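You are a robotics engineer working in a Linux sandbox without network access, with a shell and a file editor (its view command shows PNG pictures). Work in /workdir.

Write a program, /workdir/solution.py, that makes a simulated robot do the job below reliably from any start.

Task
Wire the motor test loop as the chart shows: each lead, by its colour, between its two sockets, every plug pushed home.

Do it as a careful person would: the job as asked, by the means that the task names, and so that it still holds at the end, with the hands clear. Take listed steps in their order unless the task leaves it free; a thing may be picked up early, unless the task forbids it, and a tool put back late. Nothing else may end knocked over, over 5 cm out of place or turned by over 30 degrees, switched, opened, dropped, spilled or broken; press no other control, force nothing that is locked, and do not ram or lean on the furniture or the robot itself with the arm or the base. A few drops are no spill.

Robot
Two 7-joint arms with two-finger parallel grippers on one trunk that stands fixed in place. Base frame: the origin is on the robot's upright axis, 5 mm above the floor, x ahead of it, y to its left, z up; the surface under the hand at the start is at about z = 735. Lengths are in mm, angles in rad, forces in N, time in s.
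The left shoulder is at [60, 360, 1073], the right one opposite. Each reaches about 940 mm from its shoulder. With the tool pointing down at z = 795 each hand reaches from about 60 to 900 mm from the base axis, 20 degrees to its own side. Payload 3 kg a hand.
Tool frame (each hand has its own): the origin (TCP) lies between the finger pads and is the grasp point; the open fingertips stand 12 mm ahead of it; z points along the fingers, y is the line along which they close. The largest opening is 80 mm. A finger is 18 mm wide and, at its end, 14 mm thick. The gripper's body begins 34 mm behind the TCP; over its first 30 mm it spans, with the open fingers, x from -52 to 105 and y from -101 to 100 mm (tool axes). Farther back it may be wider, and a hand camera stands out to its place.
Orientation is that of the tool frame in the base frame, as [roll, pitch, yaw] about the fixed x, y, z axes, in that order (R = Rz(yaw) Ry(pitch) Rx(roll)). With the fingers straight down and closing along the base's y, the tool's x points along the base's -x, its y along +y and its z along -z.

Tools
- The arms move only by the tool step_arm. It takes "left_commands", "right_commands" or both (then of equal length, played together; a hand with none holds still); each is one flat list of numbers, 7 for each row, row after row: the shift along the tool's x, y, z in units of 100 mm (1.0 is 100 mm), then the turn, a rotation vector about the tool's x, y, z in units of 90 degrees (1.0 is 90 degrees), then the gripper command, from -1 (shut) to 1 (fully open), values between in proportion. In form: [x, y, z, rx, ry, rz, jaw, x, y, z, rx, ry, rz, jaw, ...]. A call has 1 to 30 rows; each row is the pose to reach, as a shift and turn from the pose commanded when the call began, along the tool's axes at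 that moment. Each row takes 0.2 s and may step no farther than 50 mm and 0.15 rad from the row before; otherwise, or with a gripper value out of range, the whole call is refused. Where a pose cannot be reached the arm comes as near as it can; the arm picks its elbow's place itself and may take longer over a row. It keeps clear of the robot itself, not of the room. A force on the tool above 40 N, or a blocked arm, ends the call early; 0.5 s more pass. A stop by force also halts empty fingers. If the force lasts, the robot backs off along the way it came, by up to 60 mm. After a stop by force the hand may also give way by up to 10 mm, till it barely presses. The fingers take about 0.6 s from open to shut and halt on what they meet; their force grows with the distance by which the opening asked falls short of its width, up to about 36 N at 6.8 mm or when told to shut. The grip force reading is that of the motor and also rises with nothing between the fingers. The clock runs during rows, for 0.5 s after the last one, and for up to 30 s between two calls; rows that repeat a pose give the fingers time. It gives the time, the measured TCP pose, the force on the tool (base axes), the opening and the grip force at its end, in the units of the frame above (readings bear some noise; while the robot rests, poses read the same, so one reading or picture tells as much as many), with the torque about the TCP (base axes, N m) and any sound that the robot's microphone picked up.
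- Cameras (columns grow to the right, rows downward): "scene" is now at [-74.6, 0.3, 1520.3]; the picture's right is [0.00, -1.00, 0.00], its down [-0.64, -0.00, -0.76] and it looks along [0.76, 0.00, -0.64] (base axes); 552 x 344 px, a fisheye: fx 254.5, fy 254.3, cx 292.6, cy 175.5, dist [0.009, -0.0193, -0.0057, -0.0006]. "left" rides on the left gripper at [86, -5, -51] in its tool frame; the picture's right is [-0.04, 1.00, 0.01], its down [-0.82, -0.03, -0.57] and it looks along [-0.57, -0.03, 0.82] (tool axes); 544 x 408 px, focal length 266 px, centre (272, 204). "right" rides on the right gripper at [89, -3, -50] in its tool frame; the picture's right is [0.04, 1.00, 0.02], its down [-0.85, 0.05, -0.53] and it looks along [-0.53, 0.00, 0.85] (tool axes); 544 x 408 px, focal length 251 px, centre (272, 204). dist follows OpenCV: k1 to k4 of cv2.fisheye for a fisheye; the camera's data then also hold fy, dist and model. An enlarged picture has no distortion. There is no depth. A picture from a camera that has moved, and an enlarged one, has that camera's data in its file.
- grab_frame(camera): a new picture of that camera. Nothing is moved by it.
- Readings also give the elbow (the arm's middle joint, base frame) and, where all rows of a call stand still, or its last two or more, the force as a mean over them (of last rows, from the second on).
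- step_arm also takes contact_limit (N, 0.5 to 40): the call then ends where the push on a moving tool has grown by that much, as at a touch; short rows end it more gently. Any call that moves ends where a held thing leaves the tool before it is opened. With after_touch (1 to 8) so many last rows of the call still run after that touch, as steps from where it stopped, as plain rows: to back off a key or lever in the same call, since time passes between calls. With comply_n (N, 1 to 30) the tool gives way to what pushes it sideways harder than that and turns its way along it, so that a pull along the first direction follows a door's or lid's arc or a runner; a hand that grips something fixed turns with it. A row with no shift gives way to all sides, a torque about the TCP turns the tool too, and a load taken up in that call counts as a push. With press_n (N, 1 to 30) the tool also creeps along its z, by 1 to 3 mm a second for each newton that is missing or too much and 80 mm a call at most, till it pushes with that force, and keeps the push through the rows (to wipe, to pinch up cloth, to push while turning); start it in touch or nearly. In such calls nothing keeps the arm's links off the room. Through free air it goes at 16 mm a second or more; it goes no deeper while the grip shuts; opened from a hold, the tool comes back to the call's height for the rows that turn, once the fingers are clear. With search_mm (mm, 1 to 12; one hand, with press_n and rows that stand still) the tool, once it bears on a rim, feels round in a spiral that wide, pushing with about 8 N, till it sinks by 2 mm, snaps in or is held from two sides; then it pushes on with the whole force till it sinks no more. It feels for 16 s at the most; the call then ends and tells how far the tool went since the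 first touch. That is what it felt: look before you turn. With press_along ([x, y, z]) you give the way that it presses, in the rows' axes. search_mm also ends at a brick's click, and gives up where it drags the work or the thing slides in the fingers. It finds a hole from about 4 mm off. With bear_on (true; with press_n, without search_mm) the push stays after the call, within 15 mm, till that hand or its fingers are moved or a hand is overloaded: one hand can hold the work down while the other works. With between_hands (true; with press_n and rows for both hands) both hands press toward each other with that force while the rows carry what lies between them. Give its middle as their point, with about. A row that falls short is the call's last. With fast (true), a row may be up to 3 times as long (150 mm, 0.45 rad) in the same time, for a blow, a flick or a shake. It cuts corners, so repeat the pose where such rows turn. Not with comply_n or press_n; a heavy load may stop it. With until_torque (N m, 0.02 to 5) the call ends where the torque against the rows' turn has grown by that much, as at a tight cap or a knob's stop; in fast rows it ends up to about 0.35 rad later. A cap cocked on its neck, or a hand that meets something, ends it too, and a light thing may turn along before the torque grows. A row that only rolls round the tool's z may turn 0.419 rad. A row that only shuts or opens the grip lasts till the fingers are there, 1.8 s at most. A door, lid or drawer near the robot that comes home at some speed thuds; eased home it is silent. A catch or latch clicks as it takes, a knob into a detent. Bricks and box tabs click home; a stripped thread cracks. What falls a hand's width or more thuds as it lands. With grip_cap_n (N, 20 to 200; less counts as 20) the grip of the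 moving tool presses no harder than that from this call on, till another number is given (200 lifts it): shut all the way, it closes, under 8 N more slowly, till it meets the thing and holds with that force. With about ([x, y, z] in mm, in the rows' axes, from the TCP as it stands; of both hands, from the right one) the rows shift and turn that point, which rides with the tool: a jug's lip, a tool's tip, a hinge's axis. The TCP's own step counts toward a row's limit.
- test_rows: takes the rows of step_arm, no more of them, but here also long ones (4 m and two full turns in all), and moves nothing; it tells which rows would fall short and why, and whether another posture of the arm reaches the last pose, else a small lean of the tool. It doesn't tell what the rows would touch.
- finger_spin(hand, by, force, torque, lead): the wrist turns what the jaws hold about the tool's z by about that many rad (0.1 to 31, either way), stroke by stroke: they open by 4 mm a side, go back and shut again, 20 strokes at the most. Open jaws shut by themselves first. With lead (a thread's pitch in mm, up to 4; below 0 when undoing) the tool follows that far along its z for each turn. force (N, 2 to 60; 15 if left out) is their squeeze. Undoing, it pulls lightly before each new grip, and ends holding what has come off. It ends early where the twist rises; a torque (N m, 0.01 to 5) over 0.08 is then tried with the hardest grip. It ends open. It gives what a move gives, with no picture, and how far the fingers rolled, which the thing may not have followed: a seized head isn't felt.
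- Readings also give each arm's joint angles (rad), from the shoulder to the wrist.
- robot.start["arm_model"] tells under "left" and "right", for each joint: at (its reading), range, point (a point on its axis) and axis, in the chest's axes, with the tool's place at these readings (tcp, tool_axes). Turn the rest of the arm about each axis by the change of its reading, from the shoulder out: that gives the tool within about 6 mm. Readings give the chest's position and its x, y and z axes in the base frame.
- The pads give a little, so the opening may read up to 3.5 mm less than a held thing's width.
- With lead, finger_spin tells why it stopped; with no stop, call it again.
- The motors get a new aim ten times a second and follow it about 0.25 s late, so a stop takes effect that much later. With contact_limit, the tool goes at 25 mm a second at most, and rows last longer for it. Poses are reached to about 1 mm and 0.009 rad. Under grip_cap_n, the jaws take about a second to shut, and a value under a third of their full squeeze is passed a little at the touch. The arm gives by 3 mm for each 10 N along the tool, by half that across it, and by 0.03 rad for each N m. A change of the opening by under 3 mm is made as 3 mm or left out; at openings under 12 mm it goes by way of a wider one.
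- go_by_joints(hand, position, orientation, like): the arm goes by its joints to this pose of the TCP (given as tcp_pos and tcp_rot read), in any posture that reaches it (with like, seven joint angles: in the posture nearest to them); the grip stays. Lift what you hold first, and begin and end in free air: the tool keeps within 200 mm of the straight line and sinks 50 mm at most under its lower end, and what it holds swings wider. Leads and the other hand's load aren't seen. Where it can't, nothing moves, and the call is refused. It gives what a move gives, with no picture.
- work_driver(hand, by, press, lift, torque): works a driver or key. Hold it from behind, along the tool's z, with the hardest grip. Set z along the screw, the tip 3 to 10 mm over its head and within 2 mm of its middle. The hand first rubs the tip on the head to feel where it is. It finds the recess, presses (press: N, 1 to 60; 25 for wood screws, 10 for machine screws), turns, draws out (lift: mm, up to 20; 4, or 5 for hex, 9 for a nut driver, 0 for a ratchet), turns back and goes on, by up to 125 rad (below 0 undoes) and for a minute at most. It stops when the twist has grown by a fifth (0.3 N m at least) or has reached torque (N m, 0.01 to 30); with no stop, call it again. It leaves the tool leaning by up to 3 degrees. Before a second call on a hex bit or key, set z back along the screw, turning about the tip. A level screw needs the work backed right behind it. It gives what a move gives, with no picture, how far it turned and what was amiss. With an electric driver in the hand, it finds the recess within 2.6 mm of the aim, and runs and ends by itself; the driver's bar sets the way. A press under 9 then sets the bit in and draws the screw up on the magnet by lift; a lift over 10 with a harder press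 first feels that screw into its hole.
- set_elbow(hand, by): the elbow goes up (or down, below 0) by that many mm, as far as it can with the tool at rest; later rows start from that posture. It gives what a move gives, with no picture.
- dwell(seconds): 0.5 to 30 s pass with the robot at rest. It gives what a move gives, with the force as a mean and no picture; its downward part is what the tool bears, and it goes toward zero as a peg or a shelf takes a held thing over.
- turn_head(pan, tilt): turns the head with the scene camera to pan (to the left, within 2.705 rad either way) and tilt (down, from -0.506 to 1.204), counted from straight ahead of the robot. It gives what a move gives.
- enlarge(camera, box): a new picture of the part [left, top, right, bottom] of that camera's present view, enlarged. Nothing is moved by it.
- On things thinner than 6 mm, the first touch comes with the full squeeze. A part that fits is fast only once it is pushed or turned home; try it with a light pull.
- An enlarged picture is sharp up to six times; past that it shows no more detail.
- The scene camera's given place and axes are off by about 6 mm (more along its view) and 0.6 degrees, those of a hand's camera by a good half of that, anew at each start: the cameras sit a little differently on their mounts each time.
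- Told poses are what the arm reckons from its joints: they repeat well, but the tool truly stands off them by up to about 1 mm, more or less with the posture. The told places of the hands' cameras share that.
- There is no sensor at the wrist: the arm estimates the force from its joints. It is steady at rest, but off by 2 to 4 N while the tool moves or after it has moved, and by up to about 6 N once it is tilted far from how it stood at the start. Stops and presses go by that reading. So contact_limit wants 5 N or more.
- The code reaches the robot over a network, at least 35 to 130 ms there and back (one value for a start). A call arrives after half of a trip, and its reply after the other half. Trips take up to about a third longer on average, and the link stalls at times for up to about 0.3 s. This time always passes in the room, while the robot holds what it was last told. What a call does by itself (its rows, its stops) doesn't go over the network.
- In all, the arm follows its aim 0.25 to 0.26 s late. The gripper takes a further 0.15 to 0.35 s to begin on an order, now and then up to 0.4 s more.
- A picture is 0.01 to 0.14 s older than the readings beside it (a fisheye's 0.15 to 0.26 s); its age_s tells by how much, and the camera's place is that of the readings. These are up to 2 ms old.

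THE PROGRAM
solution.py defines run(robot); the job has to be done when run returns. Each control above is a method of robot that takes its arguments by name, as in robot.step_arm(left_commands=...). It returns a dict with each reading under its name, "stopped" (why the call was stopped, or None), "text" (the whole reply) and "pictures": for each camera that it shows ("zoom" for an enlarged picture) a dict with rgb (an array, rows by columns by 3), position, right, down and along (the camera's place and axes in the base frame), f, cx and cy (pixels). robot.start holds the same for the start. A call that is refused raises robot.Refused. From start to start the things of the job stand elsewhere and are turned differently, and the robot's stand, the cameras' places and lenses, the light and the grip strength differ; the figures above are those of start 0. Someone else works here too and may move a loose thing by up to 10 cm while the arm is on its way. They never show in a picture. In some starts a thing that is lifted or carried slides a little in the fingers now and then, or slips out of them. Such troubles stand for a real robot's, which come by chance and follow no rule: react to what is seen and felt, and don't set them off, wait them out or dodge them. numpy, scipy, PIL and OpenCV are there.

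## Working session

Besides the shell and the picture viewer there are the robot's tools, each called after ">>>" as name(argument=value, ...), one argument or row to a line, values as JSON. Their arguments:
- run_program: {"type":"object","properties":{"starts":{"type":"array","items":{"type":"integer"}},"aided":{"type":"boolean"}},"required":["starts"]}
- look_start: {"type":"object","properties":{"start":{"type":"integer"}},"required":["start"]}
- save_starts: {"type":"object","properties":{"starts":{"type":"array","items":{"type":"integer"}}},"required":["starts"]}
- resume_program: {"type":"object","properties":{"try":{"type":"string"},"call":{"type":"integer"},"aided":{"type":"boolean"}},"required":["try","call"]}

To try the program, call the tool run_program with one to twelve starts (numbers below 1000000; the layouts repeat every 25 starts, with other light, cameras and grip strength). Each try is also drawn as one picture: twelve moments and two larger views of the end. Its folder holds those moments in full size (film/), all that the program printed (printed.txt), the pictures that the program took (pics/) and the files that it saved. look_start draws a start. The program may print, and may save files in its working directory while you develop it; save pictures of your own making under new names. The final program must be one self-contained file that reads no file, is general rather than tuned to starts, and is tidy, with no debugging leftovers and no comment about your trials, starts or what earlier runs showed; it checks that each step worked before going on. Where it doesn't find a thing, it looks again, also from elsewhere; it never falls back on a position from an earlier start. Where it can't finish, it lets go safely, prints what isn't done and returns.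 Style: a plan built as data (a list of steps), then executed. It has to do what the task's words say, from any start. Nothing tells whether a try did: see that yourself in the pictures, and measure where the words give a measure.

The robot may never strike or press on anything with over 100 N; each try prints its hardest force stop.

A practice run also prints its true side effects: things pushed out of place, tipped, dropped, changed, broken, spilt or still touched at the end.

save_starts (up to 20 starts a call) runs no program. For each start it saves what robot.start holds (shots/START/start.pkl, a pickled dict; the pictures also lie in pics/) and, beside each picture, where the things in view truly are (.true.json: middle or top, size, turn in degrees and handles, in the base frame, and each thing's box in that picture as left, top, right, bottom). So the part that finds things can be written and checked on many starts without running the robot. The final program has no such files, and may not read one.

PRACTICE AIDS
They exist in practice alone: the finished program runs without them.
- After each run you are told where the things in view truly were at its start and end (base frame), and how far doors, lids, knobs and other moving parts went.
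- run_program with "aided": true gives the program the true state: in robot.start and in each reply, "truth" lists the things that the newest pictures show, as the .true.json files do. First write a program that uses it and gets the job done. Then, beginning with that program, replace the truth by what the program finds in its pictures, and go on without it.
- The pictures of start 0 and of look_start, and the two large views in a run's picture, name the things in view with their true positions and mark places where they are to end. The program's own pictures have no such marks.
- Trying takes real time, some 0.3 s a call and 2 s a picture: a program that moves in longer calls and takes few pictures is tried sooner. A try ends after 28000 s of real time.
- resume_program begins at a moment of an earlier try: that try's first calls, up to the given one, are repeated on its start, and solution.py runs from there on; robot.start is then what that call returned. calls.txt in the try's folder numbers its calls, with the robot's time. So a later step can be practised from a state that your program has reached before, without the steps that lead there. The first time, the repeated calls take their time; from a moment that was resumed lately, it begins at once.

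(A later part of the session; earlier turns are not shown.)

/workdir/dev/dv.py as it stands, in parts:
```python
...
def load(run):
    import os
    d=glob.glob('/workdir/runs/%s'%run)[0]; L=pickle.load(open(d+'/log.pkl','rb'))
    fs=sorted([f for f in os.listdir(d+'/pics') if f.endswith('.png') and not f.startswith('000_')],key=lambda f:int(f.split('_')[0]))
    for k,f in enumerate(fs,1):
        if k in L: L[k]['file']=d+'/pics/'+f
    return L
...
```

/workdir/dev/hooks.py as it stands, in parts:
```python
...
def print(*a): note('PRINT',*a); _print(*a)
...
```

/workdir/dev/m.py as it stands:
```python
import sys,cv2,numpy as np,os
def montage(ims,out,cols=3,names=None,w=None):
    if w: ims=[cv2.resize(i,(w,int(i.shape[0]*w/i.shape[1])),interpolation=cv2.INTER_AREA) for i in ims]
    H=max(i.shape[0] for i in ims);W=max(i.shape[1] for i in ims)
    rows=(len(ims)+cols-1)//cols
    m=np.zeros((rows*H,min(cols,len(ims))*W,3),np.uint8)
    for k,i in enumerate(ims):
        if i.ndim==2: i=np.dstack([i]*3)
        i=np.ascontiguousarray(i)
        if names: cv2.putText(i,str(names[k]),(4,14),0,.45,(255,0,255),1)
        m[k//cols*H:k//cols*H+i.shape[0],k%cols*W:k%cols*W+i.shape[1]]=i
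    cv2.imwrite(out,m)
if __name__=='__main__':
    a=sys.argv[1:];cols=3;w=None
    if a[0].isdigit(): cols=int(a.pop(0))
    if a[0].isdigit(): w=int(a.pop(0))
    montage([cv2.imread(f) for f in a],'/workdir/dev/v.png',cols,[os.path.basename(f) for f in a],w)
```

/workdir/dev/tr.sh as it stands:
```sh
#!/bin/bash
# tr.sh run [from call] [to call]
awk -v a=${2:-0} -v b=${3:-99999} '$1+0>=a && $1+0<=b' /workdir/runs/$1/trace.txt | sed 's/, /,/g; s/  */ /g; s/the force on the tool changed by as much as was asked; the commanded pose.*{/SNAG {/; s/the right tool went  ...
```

```bash
cd /workdir && dev/tr.sh 033_start6 330 | grep -v "   saw\| saw " | cut -c1-150 | head -150
```

```text
333 580 insert p78 True nose -4.1 pitch 2/[1] rest0 |-8.6,0.2,-0.3 c-5.9,-0.1,0.0
338 586 PUSH HOME 3 4.499999999999902
341 591 took rise -0.3 op 8.6 grip 24
343 597 push True c11.8,-0.3,-1.3 c12.2,-0.2,-1.0
345 600 seat p79 3 True -4.5 [[-10,108,32,89],[-142,323,5,90]]
352 609 == p82 red L at [-147,315] lead 66 hand 66 tilt 30 op 22 front 19 cost 0.0/0.0 -> socket 1
355 612 do p83 red L at [-147,315] lead 68 hand 68 tilt 30 op 22 front 19 cost 0.0/0.0 -> socket 1
361 622 took rise -0.2 op 9.0 grip 24
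371 641 insert p85 True nose -0.2 pitch -2/[0] rest0 |-9.8,0.1,-0.9 c-8.2,0.0,-0.7 p-6.7,-0.3,-1.4
376 648 PUSH HOME 1 5.49999999999993
379 652 took rise -0.2 op 2.0 grip 24
385 664 PRINT red lead: a plug is not in its socket; trying again
385 664 seat p86 1 False -5.5 [[-10,108,31,90],[-126,292,5,90]]
392 670 == p89 red L at [-129,285] lead 73 hand 93 tilt 30 op 28 front 17 cost 1.2/1.2 -> socket 1
395 674 do p90 red L at [-129,285] lead 75 hand 95 tilt 30 op 28 front 17 cost 0.6/0.6 -> socket 1
401 684 took rise -0.2 op 9.4 grip 24
410 700 insert p92 True nose -1.2 pitch -2/[0] rest0 |-9.2,0.1,-0.4 c-6.3,-0.0,-0.4
415 706 PUSH HOME 1 4.750000000000007
418 711 took rise -0.2 op 9.0 grip 24
421 720 push True c8.1,-0.6,-1.2 c15.5,-0.7,-1.0 c15.6,-0.5,-0.2
423 723 seat p93 1 True -4.8 [[-10,108,31,90],[-11,238,31,90]]
430 729 == p96 yellow L at [-168,236] lead 135 hand 135 tilt 30 op 22 front 19 cost 0.0/0.8 -> socket 2 top [-103,240] land [-115,-30] -26
433 733 do p97 yellow L at [-173,233] lead 122 hand 122 tilt 30 op 22 front 19 cost 0.0/0.8 -> socket 2 top [-103,230] land [-115,-30] -26
439 743 took rise -0.2 op 9.4 grip 24
445 780 PRINT yellow lead: the plug does not sit well in the fingers; trying again
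460 802 == p102 yellow R at [-95,-11] lead -38 hand -38 tilt 30 op 22 front 19 cost 0.0/0.7 -> socket 7 top [-93,-10] land [-155,-40] 21
463 806 do p103 yellow R at [-96,-11] lead -39 hand -39 tilt 30 op 22 front 19 cost 0.0/0.7 -> socket 7 top [-93,-10] land [-155,-40] 21
469 817 took rise -0.3 op 9.4 grip 24
479 858 insert p105 True nose 0.1 pitch -1/[1] rest0 |-6.8,-0.1,-0.4
481 863 push True c8.8,-0.2,0.8 c8.7,-0.2,0.8
485 868 seat p106 7 True 1.3 [[-172,-24,7,75],[-10,-152,31,90]]
492 874 == p109 yellow L at [-178,-20] lead -29 hand -29 tilt 30 op 22 front 19 cost 0.0/0.0 -> socket 2
495 879 do p110 yellow L at [-179,-19] lead -30 hand -30 tilt 30 op 22 front 19 cost 0.0/0.0 -> socket 2
501 889 took rise -0.2 op 9.4 grip 25
505 900 PRINT yellow lead: the plug does not sit well in the fingers; trying again
520 925 == p115 yellow L at [-150,-38] lead 31 hand 31 tilt 30 op 22 front 19 cost 0.0/0.0 -> socket 2
523 931 do p116 yellow L at [-154,-33] lead 15 hand 15 tilt 30 op 22 front 19 cost 0.0/0.0 -> socket 2
529 942 took rise -0.0 op 9.0 grip 24
533 953 PRINT yellow lead: the plug does not sit well in the fingers; trying again
548 977 == p121 yellow L at [-126,11] lead 120 hand 82 tilt 30 op 40 front 15 cost 1.7/1.7 -> socket 2
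551 982 do p122 yellow L at [-139,7] lead 85 hand 85 tilt 30 op 22 front 19 cost 0.1/0.1 -> socket 2
557 993 took rise -0.1 op 10.1 grip 24
561 1003 PRINT yellow lead: the plug does not sit well in the fingers; trying again
576 1021 == p127 yellow L at [-89,57] lead 29 hand 29 tilt 30 op 15 front 53 cost 0.9/4.7 -> lay [-155,248] 100
579 1026 do p128 yellow L at [-99,83] lead 71 hand 51 tilt 30 op 28 front 17 cost 0.6/0.6 -> socket 2
585 1036 took rise -0.1 op 10.1 grip 24
589 1042 PRINT yellow lead: the plug does not sit well in the fingers; trying again
604 1062 == p133 yellow L at [-117,134] lead 45 hand 45 tilt 0 op 15 front 123 cost 1.0/6.3 -> lay [-124,113] 40
607 1066 do p134 yellow L at [-122,129] lead 41 hand 41 tilt 0 op 15 front 130 cost 1.0/6.3 -> lay [-124,113] 40
613 1077 took rise 0.0 op 2.3 grip 24
628 1102 == p137 yellow L at [-192,53] lead 49 hand 49 tilt 0 op 15 front 116 cost 0.8/5.1 -> lay [-124,113] 40
637 1112 PRINT yellow lead: it does not lie where it was seen; trying again
644 1118 == p143 yellow L at [-157,120] lead 138 hand 138 tilt 30 op 16 front 19 cost 5.1/5.1 -> socket 2
650 1126 do p145 yellow L at [-192,59] lead 40 hand 40 tilt -15 op 15 front 82 cost 1.5/5.6 -> lay [-112,89] 40
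656 1138 took rise -0.1 op 2.3 grip 24
671 1159 == p148 yellow L at [-134,105] lead 150 hand 150 tilt 30 op 22 front 19 cost 0.6/0.6 -> socket 2
674 1163 do p149 yellow L at [-143,101] lead 130 hand 130 tilt 30 op 22 front 19 cost 0.6/0.6 -> socket 2
680 1173 took rise -0.1 op 9.4 grip 24
684 1180 PRINT yellow lead: the plug does not sit well in the fingers; trying again
699 1200 == p154 yellow L at [-143,244] lead 117 hand 117 tilt 30 op 22 front 19 cost 0.0/0.0 -> socket 2
702 1205 do p155 yellow L at [-154,239] lead 89 hand 89 tilt 30 op 22 front 19 cost 0.0/0.0 -> socket 2
708 1216 took rise -0.3 op 9.8 grip 24
712 1224 PRINT yellow lead: the plug does not sit well in the fingers; trying again
727 1243 == p160 yellow L at [-145,250] lead 108 hand 88 tilt 44 op 28 front 17 cost 2.0/2.0 -> socket 2
730 1247 do p161 yellow L at [-155,245] lead 79 hand 79 tilt 44 op 22 front 19 cost 1.4/1.4 -> socket 2
736 1258 took rise -0.3 op 9.4 grip 24
754 1289 insert p163 False nose -0.8 pitch -6/[-23] rest-6 |-12.2,-0.3,1.5 c-12.2,-0.3,1.6 |-12.7,-0.4,-0.1 c-12.6,-0.4,0.2 |-10.7,0.0,3.2 c-10.5,0.0,
777 1330 insert p164 False nose -0.4 pitch -6/[-23] rest-6 |-11.3,0.6,1.9 c-10.0,-0.1,3.0 p-9.9,-0.0,2.7 p-10.0,0.0,1.8 p-10.1,0.1,-1.1 p-9.0,0.2,-4.7
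797 1366 insert p165 False nose -0.3 pitch -6/[-8] rest-6 |-11.4,-0.0,-3.6 c-10.7,-0.3,-3.5 p-10.6,-0.3,-3.4 p-10.6,-0.3,-3.3 p-10.6,-0.2,-3.2 p-10.5,
798 1368 PRINT yellow lead: the plug does not go in; trying again
813 1387 == p168 blue L at [-215,176] lead 76 hand 76 tilt 30 op 22 front 19 cost 0.0/0.7 -> socket 5 top [-103,180] land [-215,-110] -27
816 1392 do p169 blue L at [-216,176] lead 79 hand 79 tilt 30 op 22 front 19 cost 0.0/0.7 -> socket 5 top [-103,180] land [-215,-110] -27
822 1403 took rise -0.2 op 9.0 grip 24
834 1451 insert p171 True nose 0.3 pitch -1/[0] rest0 |-9.4,-0.2,-0.4 c-6.4,-0.6,-0.3
836 1456 push True c6.9,0.1,1.1 c6.8,0.5,0.7
840 1461 seat p172 5 True 0.7 [[-10,-22,31,91],[-232,-108,5,90]]
847 1467 == p175 blue R at [-240,-105] lead -23 hand -23 tilt 30 op 22 front 19 cost 0.0/0.0 -> socket 8
850 1472 do p176 blue R at [-240,-105] lead -23 hand -23 tilt 30 op 22 front 19 cost 0.0/0.0 -> socket 8
856 1483 took rise -0.1 op 9.0 grip 24
865 1503 insert p178 True nose 0.1 pitch -2/[0] rest0 |-11.9,0.0,-1.0 c-5.3,-0.0,-0.9
867 1509 push True c8.3,0.2,0.8 c8.3,-0.1,0.8
871 1514 seat p179 8 True 1.8 [[-10,-22,31,90],[-10,-237,31,90]]
878 1520 == p182 yellow L at [-144,250] lead 87 hand 87 tilt 30 op 22 front 19 cost 2.4/2.4 -> socket 2
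881 1524 do p183 yellow L at [-149,248] lead 76 hand 76 tilt 30 op 22 front 19 cost 2.4/2.4 -> socket 2
887 1534 took rise -0.3 op 9.4 grip 24
891 1542 PRINT yellow lead: the plug does not sit well in the fingers; trying again
906 1562 == p188 yellow L at [-172,243] lead 133 hand 133 tilt 30 op 22 front 19 cost 2.4/2.4 -> socket 2
909 1566 do p189 yellow L at [-181,238] lead 111 hand 111 tilt 44 op 22 front 19 cost 1.4/1.4 -> socket 2
915 1576 took rise -0.3 op 9.4 grip 24
941 1626 insert p191 False nose 0.2 pitch -5/[-23] rest-6 |-11.2,-0.2,1.8 c-9.8,0.2,2.8 p-9.8,0.1,2.7 p-9.8,0.3,2.5 p-10.1,-0.1,-1.6 p-8.9,0.2,-5.7 p-
947 1636 insert p192 True nose -7.8 pitch -7/[-4] rest-7 |-4.2,1.3,2.2
952 1652 push False c1.0,0.3,0.9 c1.1,0.5,1.0 c1.3,0.6,1.2 c1.3,0.5,0.9 c0.7,2.1,2.7
958 1657 PRINT yellow lead: a plug is not in its socket; trying again
958 1657 seat p194 2 False None [[-29,163,10,68],[-10,-152,31,90]]
965 1663 == p197 yellow L at [-93,126] lead 20 hand 45 tilt 0 op 25 front 88 cost 0.7/4.4 -> lay [-242,199] 120
968 1667 do p198 yellow L at [-93,125] lead 21 hand 46 tilt 0 op 25 front 87 cost 0.7/4.4 -> lay [-242,199] 120
974 1678 took rise -0.1 op 2.3 grip 24
989 1701 == p201 yellow L at [-235,194] lead 163 hand 163 tilt 30 op 22 front 19 cost 0.0/0.0 -> socket 2
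992 1704 do p202 yellow L at [-238,193] lead 163 hand 163 tilt 30 op 22 front 19 cost 0.0/0.0 -> socket 2
998 1715 took rise -0.2 op 9.4 grip 24
1007 1732 insert p204 True nose -0.4 pitch -0/[0] rest0 |-6.2,0.0,0.1
1009 1738 push True c6.3,0.5,0.1 c6.1,0.5,0.1
1013 1743 seat p205 2 True 0.5 [[-10,153,31,90],[-10,-152,31,90]]
1013 1743 INSPECT
1015 1744 seat p206 0 True 1.0 [[-10,23,31,90],[-11,283,31,90]]
1017 1746 seat p207 1 True 1.2 [[-10,108,32,89],[-11,238,31,90]]
1019 1747 seat p208 2 True 0.7 [[-10,153,31,90],[-10,-152,31,90]]
1021 1748 seat p209 3 True 1.0 [[-10,108,32,89],[-11,238,31,90]]
1023 1750 seat p210 4 True 1.3 [[-10,23,31,90],[-11,283,31,90]]
1025 1751 seat p211 5 True 1.0 [[-10,-22,31,90],[-10,-237,31,90]]
1027 1752 seat p212 6 True 1.3 [[-10,-107,31,90],[-10,-282,31,90]]
1032 1762 seat p213 7 True 1.2 [[-10,153,31,90],[-10,-152,31,90]]
1034 1764 seat p214 8 True 2.0 [[-10,-22,31,90],[-10,-237,31,90]]
1036 1766 seat p215 9 True 2.0 [[-10,-107,31,90],[-10,-282,31,90]]
1039 1771 PRINT All leads are connected.
1039 1771 real time 3177
```

```bash
cd /workdir && cat dev/t11.py; python3 dev/t11.py 033_start6 2>&1 | tail -30; cat dev/p.py; cat src/b_view.py
```

```text
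exec(open('/workdir/dev/dv.py').read())
L=load(sys.argv[1]); b=bench_of(L)
for k in sorted(x for x in L if isinstance(x,int)):
    p=L[k]
    if p['ctx']=='plug_in' and 'pose' in p and p['truth']:
        pos,ax=p['pose']
        o=min([o for o in p['truth'] if 'plug' in o['name']],key=lambda o:length(np.array(o['centre'])-pos),default=None)
        if o and k-1 in L and L[k-1]['ctx']=='plug_in': print(k,p['cam'],o['name'],(np.array(o['centre'])-pos)@b.axes.T,{a:v for a,v in o.items() if a in('tilt','yaw','turn')},p['opening'])
34 left green plug [  8.4  -0.4 -10.3] {'yaw': -91.0, 'tilt': 90} 9.4
45 right green plug [ 11.  -0. -10.] {'yaw': -90.0, 'tilt': 90} 9.4
56 left black plug [10.6 -0.  -9.8] {'yaw': 91.0, 'tilt': 90} 9.4
63 left black plug [ 10.1   0.1 -10.2] {'yaw': 90.0, 'tilt': 90} 9.0
78 left red plug [ 7.2 -0.6 -7.9] {'yaw': 87.0, 'tilt': 91} 9.4
85 left red plug [11.1  0.8 -9.6] {'yaw': -91.0, 'tilt': 90} 9.0
92 left red plug [  9.3   1.3 -10. ] {'yaw': -89.0, 'tilt': 90} 9.4
99 left yellow plug [11.1  0.2 -8. ] {'yaw': -152.0, 'tilt': 76} 9.4
105 right yellow plug [ 11.   -0.3 -10.1] {'yaw': 91.0, 'tilt': 91} 9.4
112 left yellow plug [ 9.3  0.1 -8. ] {'yaw': -77.0, 'tilt': 76} 9.4
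118 left yellow plug [ 9.4 -0.  -5.4] {'yaw': -85.0, 'tilt': 69} 9.0
124 left yellow plug [10.3  0.6 -2.4] {'yaw': -68.0, 'tilt': 62} 10.1
130 left yellow plug [8.  0.2 0. ] {'yaw': -83.0, 'tilt': 51} 10.1
151 left yellow plug [ 9.6  1.5 -3.9] {'yaw': -140.0, 'tilt': 66} 9.4
157 left yellow plug [11.3  1.  -3.4] {'yaw': -111.0, 'tilt': 64} 9.8
163 left yellow plug [10.4  0.3 -4.1] {'yaw': -94.0, 'tilt': 67} 9.4
164 left yellow plug [10.5 -0.  -4.4] {'yaw': -94.0, 'tilt': 67} 9.4
165 left yellow plug [10.8  0.4 -2.8] {'yaw': -91.0, 'tilt': 82} 9.4
171 left blue plug [ 11.4   0.5 -10.6] {'yaw': -81.0, 'tilt': 90} 9.0
178 right blue plug [ 10.7  -0.7 -10.2] {'yaw': -91.0, 'tilt': 90} 9.0
185 left yellow plug [10.9  0.2 -7.4] {'yaw': -87.0, 'tilt': 75} 9.4
191 left yellow plug [12.   0.6 -3.9] {'yaw': -112.0, 'tilt': 67} 9.4
192 left yellow plug [ 22.7   0.4 -11.5] {'yaw': -94.0, 'tilt': 86} 9.0
204 left yellow plug [  9.2   0.8 -10. ] {'yaw': 90.0, 'tilt': 90} 9.4
exec(open('/workdir/dev/dv.py').read())
# p.py cols width run k k mK ... run2 k ...
a=sys.argv[1:];cols=int(a.pop(0));w=int(a.pop(0));ims=[];names=[]
for x in a:
    if 'start' in x: r=x;L=load(r); continue
    if x[0]=='m': im=cv2.imread('/workdir/runs/%s/map%03d.png'%(r,int(x[1:])))
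    elif x[0]=='o':
        b,V,m,_=survey_of(L,int(x[1:])); P=b.world(np.dstack([*np.meshgrid(np.arange(40,-330,-1.),np.arange(500,-420,-1.),indexing='ij'),np.full((370,920),3.5)]))
        im=np.zeros(P.shape,np.uint8)
        for v in V[::-1]: k=v.shows(P); im[k]=v.resample(P)[k][:,::-1]
    else: im=cv2.imread(L[int(x)]['file'])
    ims.append(im);names.append(x)
montage(ims,'/workdir/dev/v.png',cols,names,w)
# ---------------------------------------------------------------- pictures

class View:
    """A pinhole picture; shift and turn, in the camera's axes, correct its told place."""

    def __init__(self, picture, shift=(0, 0, 0), turn=(0, 0, 0)):
        axes = np.column_stack([picture[name] for name in ("right", "down", "along")])
        self.picture = picture
        self.rgb = np.asarray(picture["rgb"], np.float32)
        self.logs = np.log(self.rgb + 12)
        self.origin = np.asarray(picture["position"], float) + axes @ np.asarray(shift, float)
        self.axes = axes @ Rotation.from_rotvec(turn).as_matrix()
        self.focal = picture["f"]
        self.centre = np.array([picture["cx"], picture["cy"]]) - 0.5
        self.size = np.array(self.rgb.shape[1::-1])

    def project(self, points):
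        local = (np.asarray(points) - self.origin) @ self.axes
        return self.centre + self.focal * local[..., :2] / np.maximum(local[..., 2:], 1.0)

    def shows(self, points, margin=1):
        pixels = self.project(points)
        return ((pixels >= margin) & (pixels <= self.size - 1 - margin)).all(-1)

    def pixels_per_mm(self, point):
        return self.focal / ((point - self.origin) @ self.axes[:, 2])

    def rays(self, pixels):
        flat = (np.asarray(pixels) - self.centre) / self.focal
        rays = flat @ self.axes[:, :2].T + self.axes[:, 2]
        return rays / length(rays)[..., None]

    def on_plane(self, pixels, point, normal=UP):
        rays = self.rays(pixels)
        return self.origin + rays * ((point - self.origin) @ normal / (rays @ normal))[..., None]

    def resample(self, points):
        """The picture's colours at a two-dimensional array of points."""
        pixels = np.clip(self.project(points), -9, 9999).astype(np.float32)
        return cv2.remap(self.rgb, pixels, None, cv2.INTER_LINEAR, borderMode=cv2.BORDER_REPLICATE)


def meet(origins, points):
    """The point nearest to the sight lines from origins through points, and the widest miss."""
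    rays = np.subtract(points, origins)
    rays /= length(rays)[:, None]
    squash = np.eye(3) - rays[:, :, None] * rays[:, None, :]
    point = np.linalg.solve(squash.sum(0), np.einsum("nij,nj->i", squash, origins))
    return point, length(np.einsum("nij,nj->ni", squash, point - np.asarray(origins))).max()


def spot_contrast(image, radius):
    """How much round spots stand out from what lies to their left, to their right and above."""
    smooth = blur(image, 0.4 * radius)
    gap = int(round(1.7 * radius))
    around = [np.roll(smooth, shift, axis) for shift, axis in ((gap, 1), (-gap, 1), (gap, 0))]
    return smooth - np.max(around, axis=0)


def find_terminals(view, near, radius, pitches, gap):
    """Pixels of a level row of five pairs of a black and a red spot, from the left; else None.

    The row lies about as high and as far off as the point near. pitches bounds the step from
    pair to pair, and gap is the share of that step between the two spots of a pair.
    """
    size = radius * view.pixels_per_mm(near)
    red = spot_contrast(view.logs[..., 0] - view.logs[..., 1], size)
    dark = spot_contrast(-view.logs.max(-1), size)
    spots = []
    for contrast in (dark, red):
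        rows, columns = np.nonzero((contrast == ndimage.maximum_filter(contrast, int(3 * size)))
                                   & (contrast > 0.08))
        best = np.argsort(-contrast[rows, columns])[:150]
        pixels = np.column_stack([columns, rows])[best].astype(float)
        if len(pixels) < BOXES:
            return None
        spots.append((pixels, view.on_plane(pixels, near), contrast[rows, columns][best]))
    best_score, best_row = 0.0, None
    for first, last in itertools.permutations(spots[1][1][:60], 2):
        step = (last - first) / (BOXES - 1)
        pitch = length(step)
        if not pitches[0] < pitch < pitches[1] or step[1] > -0.75 * pitch:
            continue
        row, score, hits = np.zeros((2 * BOXES, 2)), 0.0, 0
        for side, (pixels, points, strength) in enumerate(spots):
            wanted = view.project(first + np.outer(np.arange(BOXES) - gap * (1 - side), step))
            misses = length(wanted[:, None] - pixels)
            nearest, hit = misses.argmin(1), misses.min(1) < 0.8 * size
            row[side::2] = np.where(hit[:, None], pixels[nearest], wanted)
            score += np.minimum(strength[nearest], 0.6)[hit].sum()
            hits += hit.sum()
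        if hits >= 2 * BOXES - 1 and score > best_score:
            best_score, best_row = score, row
    return best_row


def colour_misfits(view, pixels):
    """How far the tint at some pixels is from that of each of the COLOURS."""
    tints = np.array([[1.1, -0.1], [0.15, -1.2], [-0.7, -0.55], [-0.45, 0.6], [0.0, 0.0]])
    red, green, blue = (np.median(pick_pixels(view.logs[..., channel], pixels)) for channel in range(3))
    return length([red - green, blue - green] - tints)


def read_wiring(view, terminals):
    """For each colour, the two terminals of the chart from which its line hangs; else None."""
    spacing = length(terminals[1::2] - terminals[::2]).mean()
    ink = blur(view.logs.min(-1), 0.6)
    slants = grid(np.linspace(-0.5, 0.5, 41), [1.0])
    cost = np.zeros((len(terminals), len(COLOURS)))
    for number, terminal in enumerate(terminals):
        tracks = terminal + slants[:, None] * spacing * np.linspace(0.45, 1.2, 12)[:, None]
        cost[number] = colour_misfits(view, tracks[pick_pixels(ink, tracks[:, 5:]).mean(1).argmin()])
    colour_of = optimize.linear_sum_assignment(np.repeat(cost, 2, axis=1))[1] // 2
    if (colour_of != cost.argmin(1)).sum() > 1:
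        return None
    return {colour: np.flatnonzero(colour_of == i).tolist() for i, colour in enumerate(COLOURS)}


def find_socket(view, guess, heading, is_red, reach):
    """The middle of a socket's disc within reach of guess, by its light rim; else None.

    The sight line to it is exact; its distance is rough.
    """
    angles = np.arange(28) * np.pi / 14
    spokes = np.outer(np.cos(angles), across(heading)) + np.outer(np.sin(angles), UP)
    warmth = view.logs[..., 0] - view.logs[..., 1]
    scale = view.pixels_per_mm(guess)
    centre = guess
    for step, count, stretch in ((1.0, reach, 0.05), (0.3, 5, 0.012), (0.08, 5, 0.004)):
        offsets = grid(*[np.arange(-count, count + 1) * step] * 2, [0])
        tries = view.origin + (centre + offsets - view.origin) * (1 + stretch * np.arange(-3, 4))[:, None, None]
        tries = tries.reshape(-1, 1, 3)
        light = blur(view.logs[..., 1], max(0.6, 0.4 * step * scale))
        gap = max(0.7 * step, 0.8 / scale)
        outside, inside = (pick_pixels(light, view.project(tries + spokes * (SOCKET_RADIUS + side * gap)))
                           for side in (1, -1))
        red = pick_pixels(warmth, view.project(tries + spokes[::4] * 7)).mean(1) > 0.55
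        scores = np.tanh((outside - inside) / 0.4).mean(1) * (red == is_red)
        centre = tries[scores.argmax(), 0]
    whole = view.shows(centre + spokes * (SOCKET_RADIUS + 1)).all()
    return centre if whole and scores.max() > 0.6 else None


# Points on half of a plug's outline: ahead of the barrel's front, aside, and the outward direction.
NOSE_OUTLINE = np.array([(-6, 5.3, 0, 1), (-4.5, 5.3, 0, 1), (-3, 5.3, 0, 1), (-1.5, 5.3, 0, 1), (0, 4.3, 1, 0),
                         (0, 3.2, 1, 0), (5, 2, 0, 1), (11, 2, 0, 1), (PIN, 0.5, 1, 0)])
TAIL_OUTLINE = np.array([(-13, 5.3, 0, 1), (-17, 5.3, 0, 1), (-21, 5.3, 0, 1), (-23.5, 5.3, 0, 1), (-25.5, 5.3, 0, 1),
                         (-27, 4.6, -1, 0), (-29.5, 3.4, 0, 1), (-32, 3.1, 0, 1), (-38, 2, 0, 1)])


def fit_plug(view, colour, front, heading, outline, reach):
    """The barrel's front of a level plug of this colour, within reach of front along its axis; else None."""
    axes = np.array([along(heading), across(heading)])
    outline = np.vstack([outline, outline * [1, -1, 1, -1]])
    edges, outward = outline[:, :2] @ axes, outline[:, 2:] @ axes
    sights = front + edges - view.origin
    bulge = np.sqrt(PLUG_RADIUS ** 2 - outline[:, 1] ** 2) * (outline[:, 0] <= 0) * np.abs(sights @ axes[0] / sights[:, 2])
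    edges += np.outer(bulge * outline[:, 2], axes[0])
    tries = front + grid(np.arange(-reach, reach, 0.25), np.arange(-3, 3, 0.25)) @ axes
    outside, inside = (view.project(tries[:, None] + edges + side * 0.45 * outward) for side in (1, -1))
    channels = np.moveaxis(blur(np.sqrt(view.rgb), 1.0), -1, 0)
    contrast = length(np.stack([pick_pixels(c, outside) - pick_pixels(c, inside) for c in channels], -1))
    scores = np.sqrt(np.minimum(contrast / 6, 1)).mean(1)
    front = tries[scores.argmax()]
    misfits = colour_misfits(view, view.project(front + grid(outline[:4, 0], [-3.5, -1.5, 1.5, 3.5]) @ axes))
    return front if scores.max() > 0.45 and COLOURS[misfits.argmin()] == colour else None


def plug_pitch(view, front, heading):
    """How far a plug seen from above points upward, and a better place for its front.

    The more it points at the camera, the broader the barrel's face shows around the foot of the pin.
    """
    steps, squashes = np.arange(-6, 8, 0.05), np.arange(0, 0.8, 0.005)

    def edges(lanes):
        points = front + (grid(steps, lanes) @ [along(heading), across(heading)]).reshape(len(steps), -1, 3)
        return length(ndimage.gaussian_filter1d(np.sqrt(view.resample(points)), 3, axis=0, order=1)).mean(1)

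    middles = steps[edges(np.linspace(-0.8, 0.8, 9)).argmax()] + PIN_RADIUS * squashes
    rim = edges(np.outer([-1, 1], np.linspace(2.5, 3.3, 6)).ravel())
    best = np.prod([np.interp(middles + way * RIM_DEPTH * squashes, steps, rim) for way in (-1, 1)], axis=0).argmax()
    sight = view.origin - front
    slant = np.arctan2(sight @ along(heading) - middles[best], sight[2])
    return np.arcsin(squashes[best] * np.cos(slant)) - slant, front + middles[best] * along(heading)


def finger_shift(view, position, rotation, opening):
    """The shift of a hand's camera, in its own axes, that puts the pads where they are seen."""
    dark, light = [], []
    for side in (-1, 1):
        for z in np.linspace(-3.5, 8.5, 12):
            dark.append([8.8, side * (opening / 2 + 8.45), z])
            light.append([8.8, side * (opening / 2 + 10.45), z])
        for y in side * (opening / 2 + np.linspace(1, 7, 6)):
            dark += [[8.8, y, 8.7], [-8.8, y, -4.0]]
            light += [[8.8, y, 11.2], [-8.8, y, -6.8]]
    edges = position + np.add(dark, light) / 2 @ rotation.T
    outward = np.subtract(light, dark) / 2 @ rotation.T
    brightness = view.logs.mean(-1)
    shift = np.zeros(3)
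    for step, count in ((1.0, 12), (0.4, 4), (0.1, 6)):
        smooth = blur(brightness, max(0.8, 0.4 * step * view.pixels_per_mm(position)))
        shifts = shift + grid(*[np.arange(-count, count + 1) * step] * 3)
        moved = edges - (shifts @ view.axes.T)[:, None]
        gap = outward * max(step, 0.25)
        rise = pick_pixels(smooth, view.project(moved + gap)) - pick_pixels(smooth, view.project(moved - gap))
        scores = np.tanh(rise).mean(1)
        shift = shifts[scores.argmax()]
    return shift if scores.max() > 0.3 else None
```

```bash
cd /workdir && python3 dev/p.py 4 380 033_start6 110 112 116 118 122 124 128 130 161 163 183 185
```

```text
(no output)
```

View /workdir/dev/v.png

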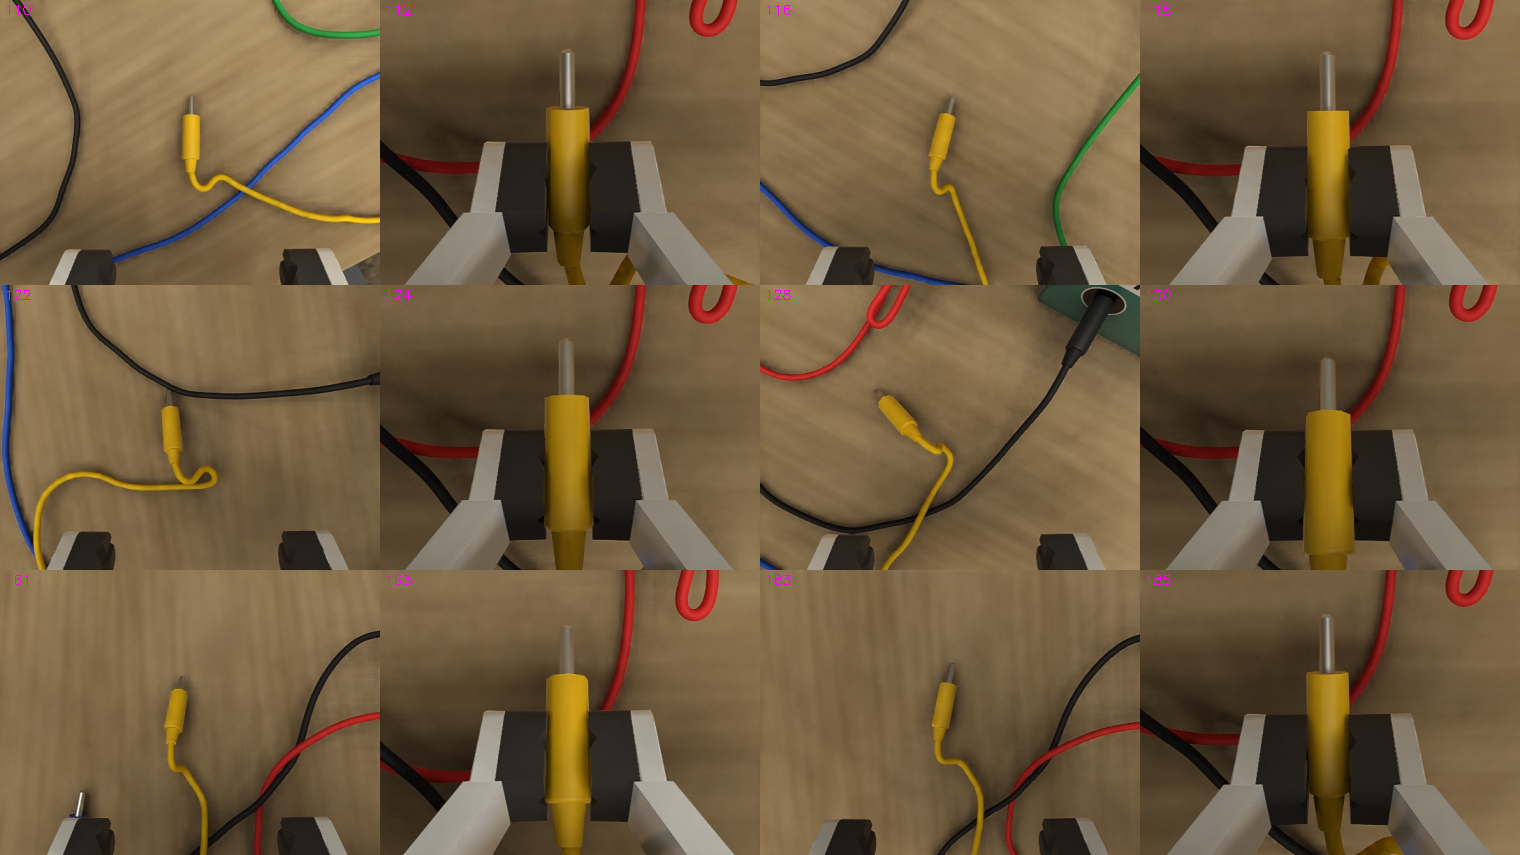

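```bash
cd /workdir && cat dev/e30.py dev/dv.py dev/ed.py; for r in 033_start12 033_start7; do echo "## $r"; dev/tr.sh $r | grep -B5 -A3 "PRINT.*trying" | cut -c1-160; done
```

```text
_ins=Job.insert
def _weak(j,arm,home):
    global PUSH_FORCE
    PUSH_FORCE=7 if len(j.seated)<2 else 27
    try: return _ins(j,arm,home)
    finally: PUSH_FORCE=27
Job.insert=_weak
import sys,pickle,time,glob;sys.path.insert(0,'/workdir/dev')
from m import montage
for f in sorted(glob.glob('/workdir/src/*.py')): exec(compile(open(f).read(),f,'exec'))
np.set_printoptions(precision=1,suppress=True,linewidth=200)
PAL=np.array([(0,0,255),(0,230,255),(0,200,0),(255,80,0),(0,0,0),(170,170,170),(255,255,255),(90,60,90)],np.uint8)
def draw(m,plugs=(),k=1):
    im=PAL[m.labels].copy(); im[m.bulky]=(200,200,120)
    im=cv2.resize(im,None,fx=k,fy=k,interpolation=cv2.INTER_NEAREST)
    for p in plugs:
        a,b=[tuple(int(v*k) for v in m.indices(m.seen_at(q))[::-1]) for q in(p.behind(28),p.behind(-14))]
        cv2.arrowedLine(im,a,b,(255,0,255),1,tipLength=.2)
    return np.ascontiguousarray(im[::-1,::-1])
def load(run):
    import os
    d=glob.glob('/workdir/runs/%s'%run)[0]; L=pickle.load(open(d+'/log.pkl','rb'))
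    fs=sorted([f for f in os.listdir(d+'/pics') if f.endswith('.png') and not f.startswith('000_')],key=lambda f:int(f.split('_')[0]))
    for k,f in enumerate(fs,1):
        if k in L: L[k]['file']=d+'/pics/'+f
    return L
def pic(L,k):
    if 'rgb' not in L[k]: L[k]['rgb']=cv2.imread(L[k]['file'])[...,::-1].copy()
    return L[k]
def bench_of(L):
    b=Bench(L['job']['sockets']); b.origin=L['job']['origin']; b.outline=L['job']['outline']; return b
def survey_of(L,k):
    b=bench_of(L); V=[View(pic(L,i),*L['job']['head']) for i in(k-2,k-1,k)]; seated=L['seated',k]
    plug=grid([-BARREL-CONE,0],[-7,7],[-7,7])@b.axes
    return b,V,TableMap(b,V,b.world(grid([-420,75],[-460,580],[0])),1.0,3.5,[b.sockets[s]+plug for s in seated]),seated
def edit(f,*pairs):
    p='/workdir/'+f; s=open(p).read()
    for a,b in zip(pairs[::2],pairs[1::2]):
        if isinstance(a,tuple):
            i=s.index(a[0]); j=s.index(a[1],i) if a[1] else len(s); s=s[:i]+b+s[j:]
        else:
            assert s.count(a)==1,(s.count(a),a); s=s.replace(a,b)
    open(p,'w').write(s)
## 033_start12
164 278 seat p46 9 True 0.3 [[-10,-284,32,91],[-10,-107,32,90]]
171 284 == p49 black L at [-87,-219] lead -98 hand -46 tilt 30 op 56 front 14 cost 3.9/4.4 -> socket 4 top [-103,-50] land [-185,350] 55
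171 284 saw [([-87,-222],-97,0.96),([-33,257],77,0.94)] [[-31,257,5,90],[-85,-222,5,90]]
174 290 do p50 black L at [-83,-217] lead -97 hand -45 tilt 30 op 56 front 14 cost 5.2/5.6 -> socket 4 top [-103,-50] land [-185,350] 55
180 301 took rise -0.3 op 9.5 grip 37
188 343 PRINT black lead: the plug does not sit well in the fingers; trying again
203 373 == p55 black L at [-222,248] lead 89 hand 89 tilt 30 op 22 front 19 cost 0.0/0.5 -> socket 4 top [-103,250] land [-185,350] 55
203 373 saw [([-222,256],89,0.95),([-114,-208],-77,0.9)] [[-219,256,5,89],[-113,-209,7,78]]
206 377 do p56 black L at [-220,248] lead 91 hand 91 tilt 30 op 22 front 19 cost 0.0/0.5 -> socket 4 top [-103,250] land [-185,350] 55
--
380 725 == p90 yellow L at [-115,-5] lead 39 hand 39 tilt 0 op 15 front 59 cost 0.0/3.7 -> lay [-86,159] 20
380 725 saw [([-81,19],29,0.86)] [[-88,17,12,108],[-10,-154,33,90]]
383 730 do p91 yellow L at [-101,9] lead 46 hand 46 tilt 44 op 22 front 19 cost 0.8/0.8 -> socket 2
389 742 took rise -0.1 op 9.5 grip 37
396 756 reply {'left hand out of reach,approached as far as the arm can': 'row 3 (row 3: joint 5,6 at its end (1 is at the shoulder); short by 4.0 mm and 0.0 ra
396 756 PRINT yellow lead: the left arm did not get there (out of reach); trying again
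402 761 PRINT yellow lead: a plug is not in its socket; trying again
402 761 seat p95 2 False None [[-31,166,5,90],[-10,-154,32,90]]
404 764 reply {'left hand out of reach,approached as far as the arm can': 'row 4 (row 4: joint 5,6 at its end (1 is at the shoulder); short by 27.0 mm and 0.122
406 767 reply {'left hand out of reach,approached as far as the arm can': 'row 1 (row 1: joint 5,6 at its end (1 is at the shoulder); short by 28.0 mm and 0.122
--
430 803 insert p101 True nose -1.3 pitch 0/[0] rest0 |-5.6,-0.4,-0.4
432 808 push True c6.8,-0.4,0.0 c6.7,-0.4,0.0
436 813 seat p102 2 True 0.8 [[-10,152,32,90],[-10,-154,32,90]]
443 819 == p105 blue L at [-174,241] lead 88 hand 126 tilt 30 op 40 front 15 cost 3.1/5.1 -> socket 5 top [-103,240] land [-215,60] 26
443 819 saw [([-165,-242],-88,0.95),([-174,245],88,0.94)] [[-173,245,5,90],[-164,-243,5,90]]
448 826 PRINT blue lead: seen from close by,it cannot be taken there; trying again
455 831 == p110 blue L at [-175,241] lead 87 hand 125 tilt 44 op 40 front 15 cost 3.0/4.4 -> socket 5 top [-103,240] land [-145,-140] -21
455 831 saw [([-165,-242],-88,0.95),([-174,245],87,0.94)] [[-173,245,5,90],[-164,-243,5,90]]
458 836 do p111 blue L at [-173,239] lead 90 hand 128 tilt 44 op 40 front 15 cost 5.0/6.4 -> socket 5 top [-103,240] land [-145,-140] -21
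## 033_start7
 67 85 touch -0.1 op 14.8
 74 90 == p32 green R at [-65,136] lead 39 hand 39 tilt 30 op 15 front 143 cost 1.9/6.8 -> lay [-194,-307] -120
 74 90 saw [([-21,-190],-107,0.97),([-7,251],79,0.68)] [[-8,253,5,90],[-22,-191,5,90]]
 77 96 do p33 green R at [-63,136] lead 38 hand 38 tilt 30 op 15 front 141 cost 1.9/6.7 -> lay [-194,-307] -120
 83 107 took rise -0.1 op 0.0 grip 33
 83 107 PRINT green lead: the fingers do not hold it (they are 0.0 mm apart); trying again
 94 118 == p36 green R at [-54,160] lead 58 hand 33 tilt 30 op 25 front 117 cost 1.9/6.6 -> lay [-182,-319] -120
 94 118 saw [([-21,-193],-103,0.96),([-10,254],70,0.7)] [[-9,257,5,90],[-21,-193,5,90]]
 97 124 do p37 green R at [-55,159] lead 57 hand 32 tilt 30 op 25 front 118 cost 1.9/6.6 -> lay [-167,-320] -100
--
484 823 push True c7.1,0.1,-0.3 c7.0,0.1,-0.4
488 827 seat p109 2 True -0.7 [[-11,154,33,90],[-11,-154,33,90]]
495 833 == p112 blue R at [-173,257] lead 85 hand 85 tilt 30 op 22 front 19 cost 2.2/2.7 -> socket 5 top [-103,140] land [-105,-210] -26
495 833 saw [([-172,265],85,0.9),([-175,-223],-91,0.86)] [[-173,266,5,90],[-175,-224,5,90]]
499 840 test right hand would fall short: row 7,8,9,10 (row 7: joint 2,7 at its end (1 is at the shoulder); short by 25.0 mm and 2.653 rad;
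499 840 PRINT blue lead: seen from close by,it cannot be taken there; trying again
507 849 == p116 blue R at [-171,-171] lead -87 hand -87 tilt 0 op 15 front 63 cost 0.2/3.7 -> lay [-129,-188] -80
507 849 saw [([-172,265],85,0.9),([-175,-223],-91,0.86)] [[-173,266,5,90],[-175,-224,5,90]]
510 852 do p117 blue R at [-174,-167] lead -89 hand -89 tilt 0 op 15 front 67 cost 0.7/4.2 -> lay [-129,-188] -80
```

```bash
cd /workdir && python3 -c "
import pickle
s=pickle.load(open('shots/0/start.pkl','rb'))
for k,v in s['arm_model']['left'].items(): print(k,v)
"; grep -l "out of reach" runs/03*/trace.txt; grep -h "out of reach" runs/03[12]*/trace.txt | sed 's/  */ /g; s/hand out of reach, approached as far as the arm can//' | cut -c1-170 | head -20; sed -n 388,397p runs/033_start12/calls.txt | cut -c1-200
```

```text
at [0.23178, -0.21101, 0.09407, 2.31797, 0.02321, 1.03533, 0.30997]
range [[-2.86234, 2.86234], [-1.72788, 1.72788], [-2.86234, 2.86234], [0.10472, 3.03687], [-2.86234, 2.86234], [-0.57596, 3.12414], [-3.64774, 2.07694]]
point [[60.0, 360.0, 0.0], [60.0, 360.0, 0.0], [-4.4, 375.2, 309.0], [71.9, 349.2, 326.2], [425.5, 233.1, 200.7], [425.5, 233.1, 200.7], [509.1, 206.2, 93.5]]
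axis [[0.0, 0.0, -1.0], [0.2297, 0.9733, 0.0], [0.2039, -0.0481, -0.9778], [0.3181, 0.9478, 0.0197], [-0.8178, 0.2639, 0.5115], [0.3069, 0.9517, -0.0002], [0.0014, -0.0002, 1.0]]
slides [False, False, False, False, False, False, False]
tcp [509.0, 206.2, -6.5]
tool_axes [[-1.0, 0.0021, 0.0014], [0.0021, 1.0, 0.0002], [-0.0014, 0.0002, -1.0]]
runs/031_start16/trace.txt
runs/032_start22/trace.txt
runs/033_start12/trace.txt
307 593 reply {'left ': 'row 3 (row 3: joint 5, 6 at its end (1 is at the shoulder); short by 14.0 mm and 0.0 rad)'} [0.3, 1.5, -1.1] 9.5
307 593 PRINT red lead: the left arm did not get there (out of reach); trying again
315 600 reply {'left ': 'row 4 (row 4: joint 5, 6 at its end (1 is at the shoulder); short by 21.0 mm and 0.105 rad)'} [-0.4, 3.5, -0.3] 39.5
317 602 reply {'left ': 'row 1 (row 1: joint 5, 6 at its end (1 is at the shoulder); short by 28.0 mm and 0.122 rad)'} [-1.0, 3.7, -0.4] 39.5
319 604 reply {'left ': 'row 1 (row 1: joint 5, 6 at its end (1 is at the shoulder); short by 24.0 mm and 0.105 rad)'} [-0.3, 4.3, -0.1] 39.5
292 547 reply {'left ': "row 1 (row 1: the arm can't take that pose from this posture; short by 0.0 mm and 0.0 rad)"} [-25.2, -7.7, 0.9] 0.0
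388 741.0 s step_arm
389 742.2 s step_arm
390 750.6 s step_arm
391 751.4 s step_arm
392 751.5 s enlarge
393 751.6 s enlarge
394 753.0 s step_arm
395 754.6 s step_arm
396 755.9 s step_arm
397 757.2 s step_arm
```

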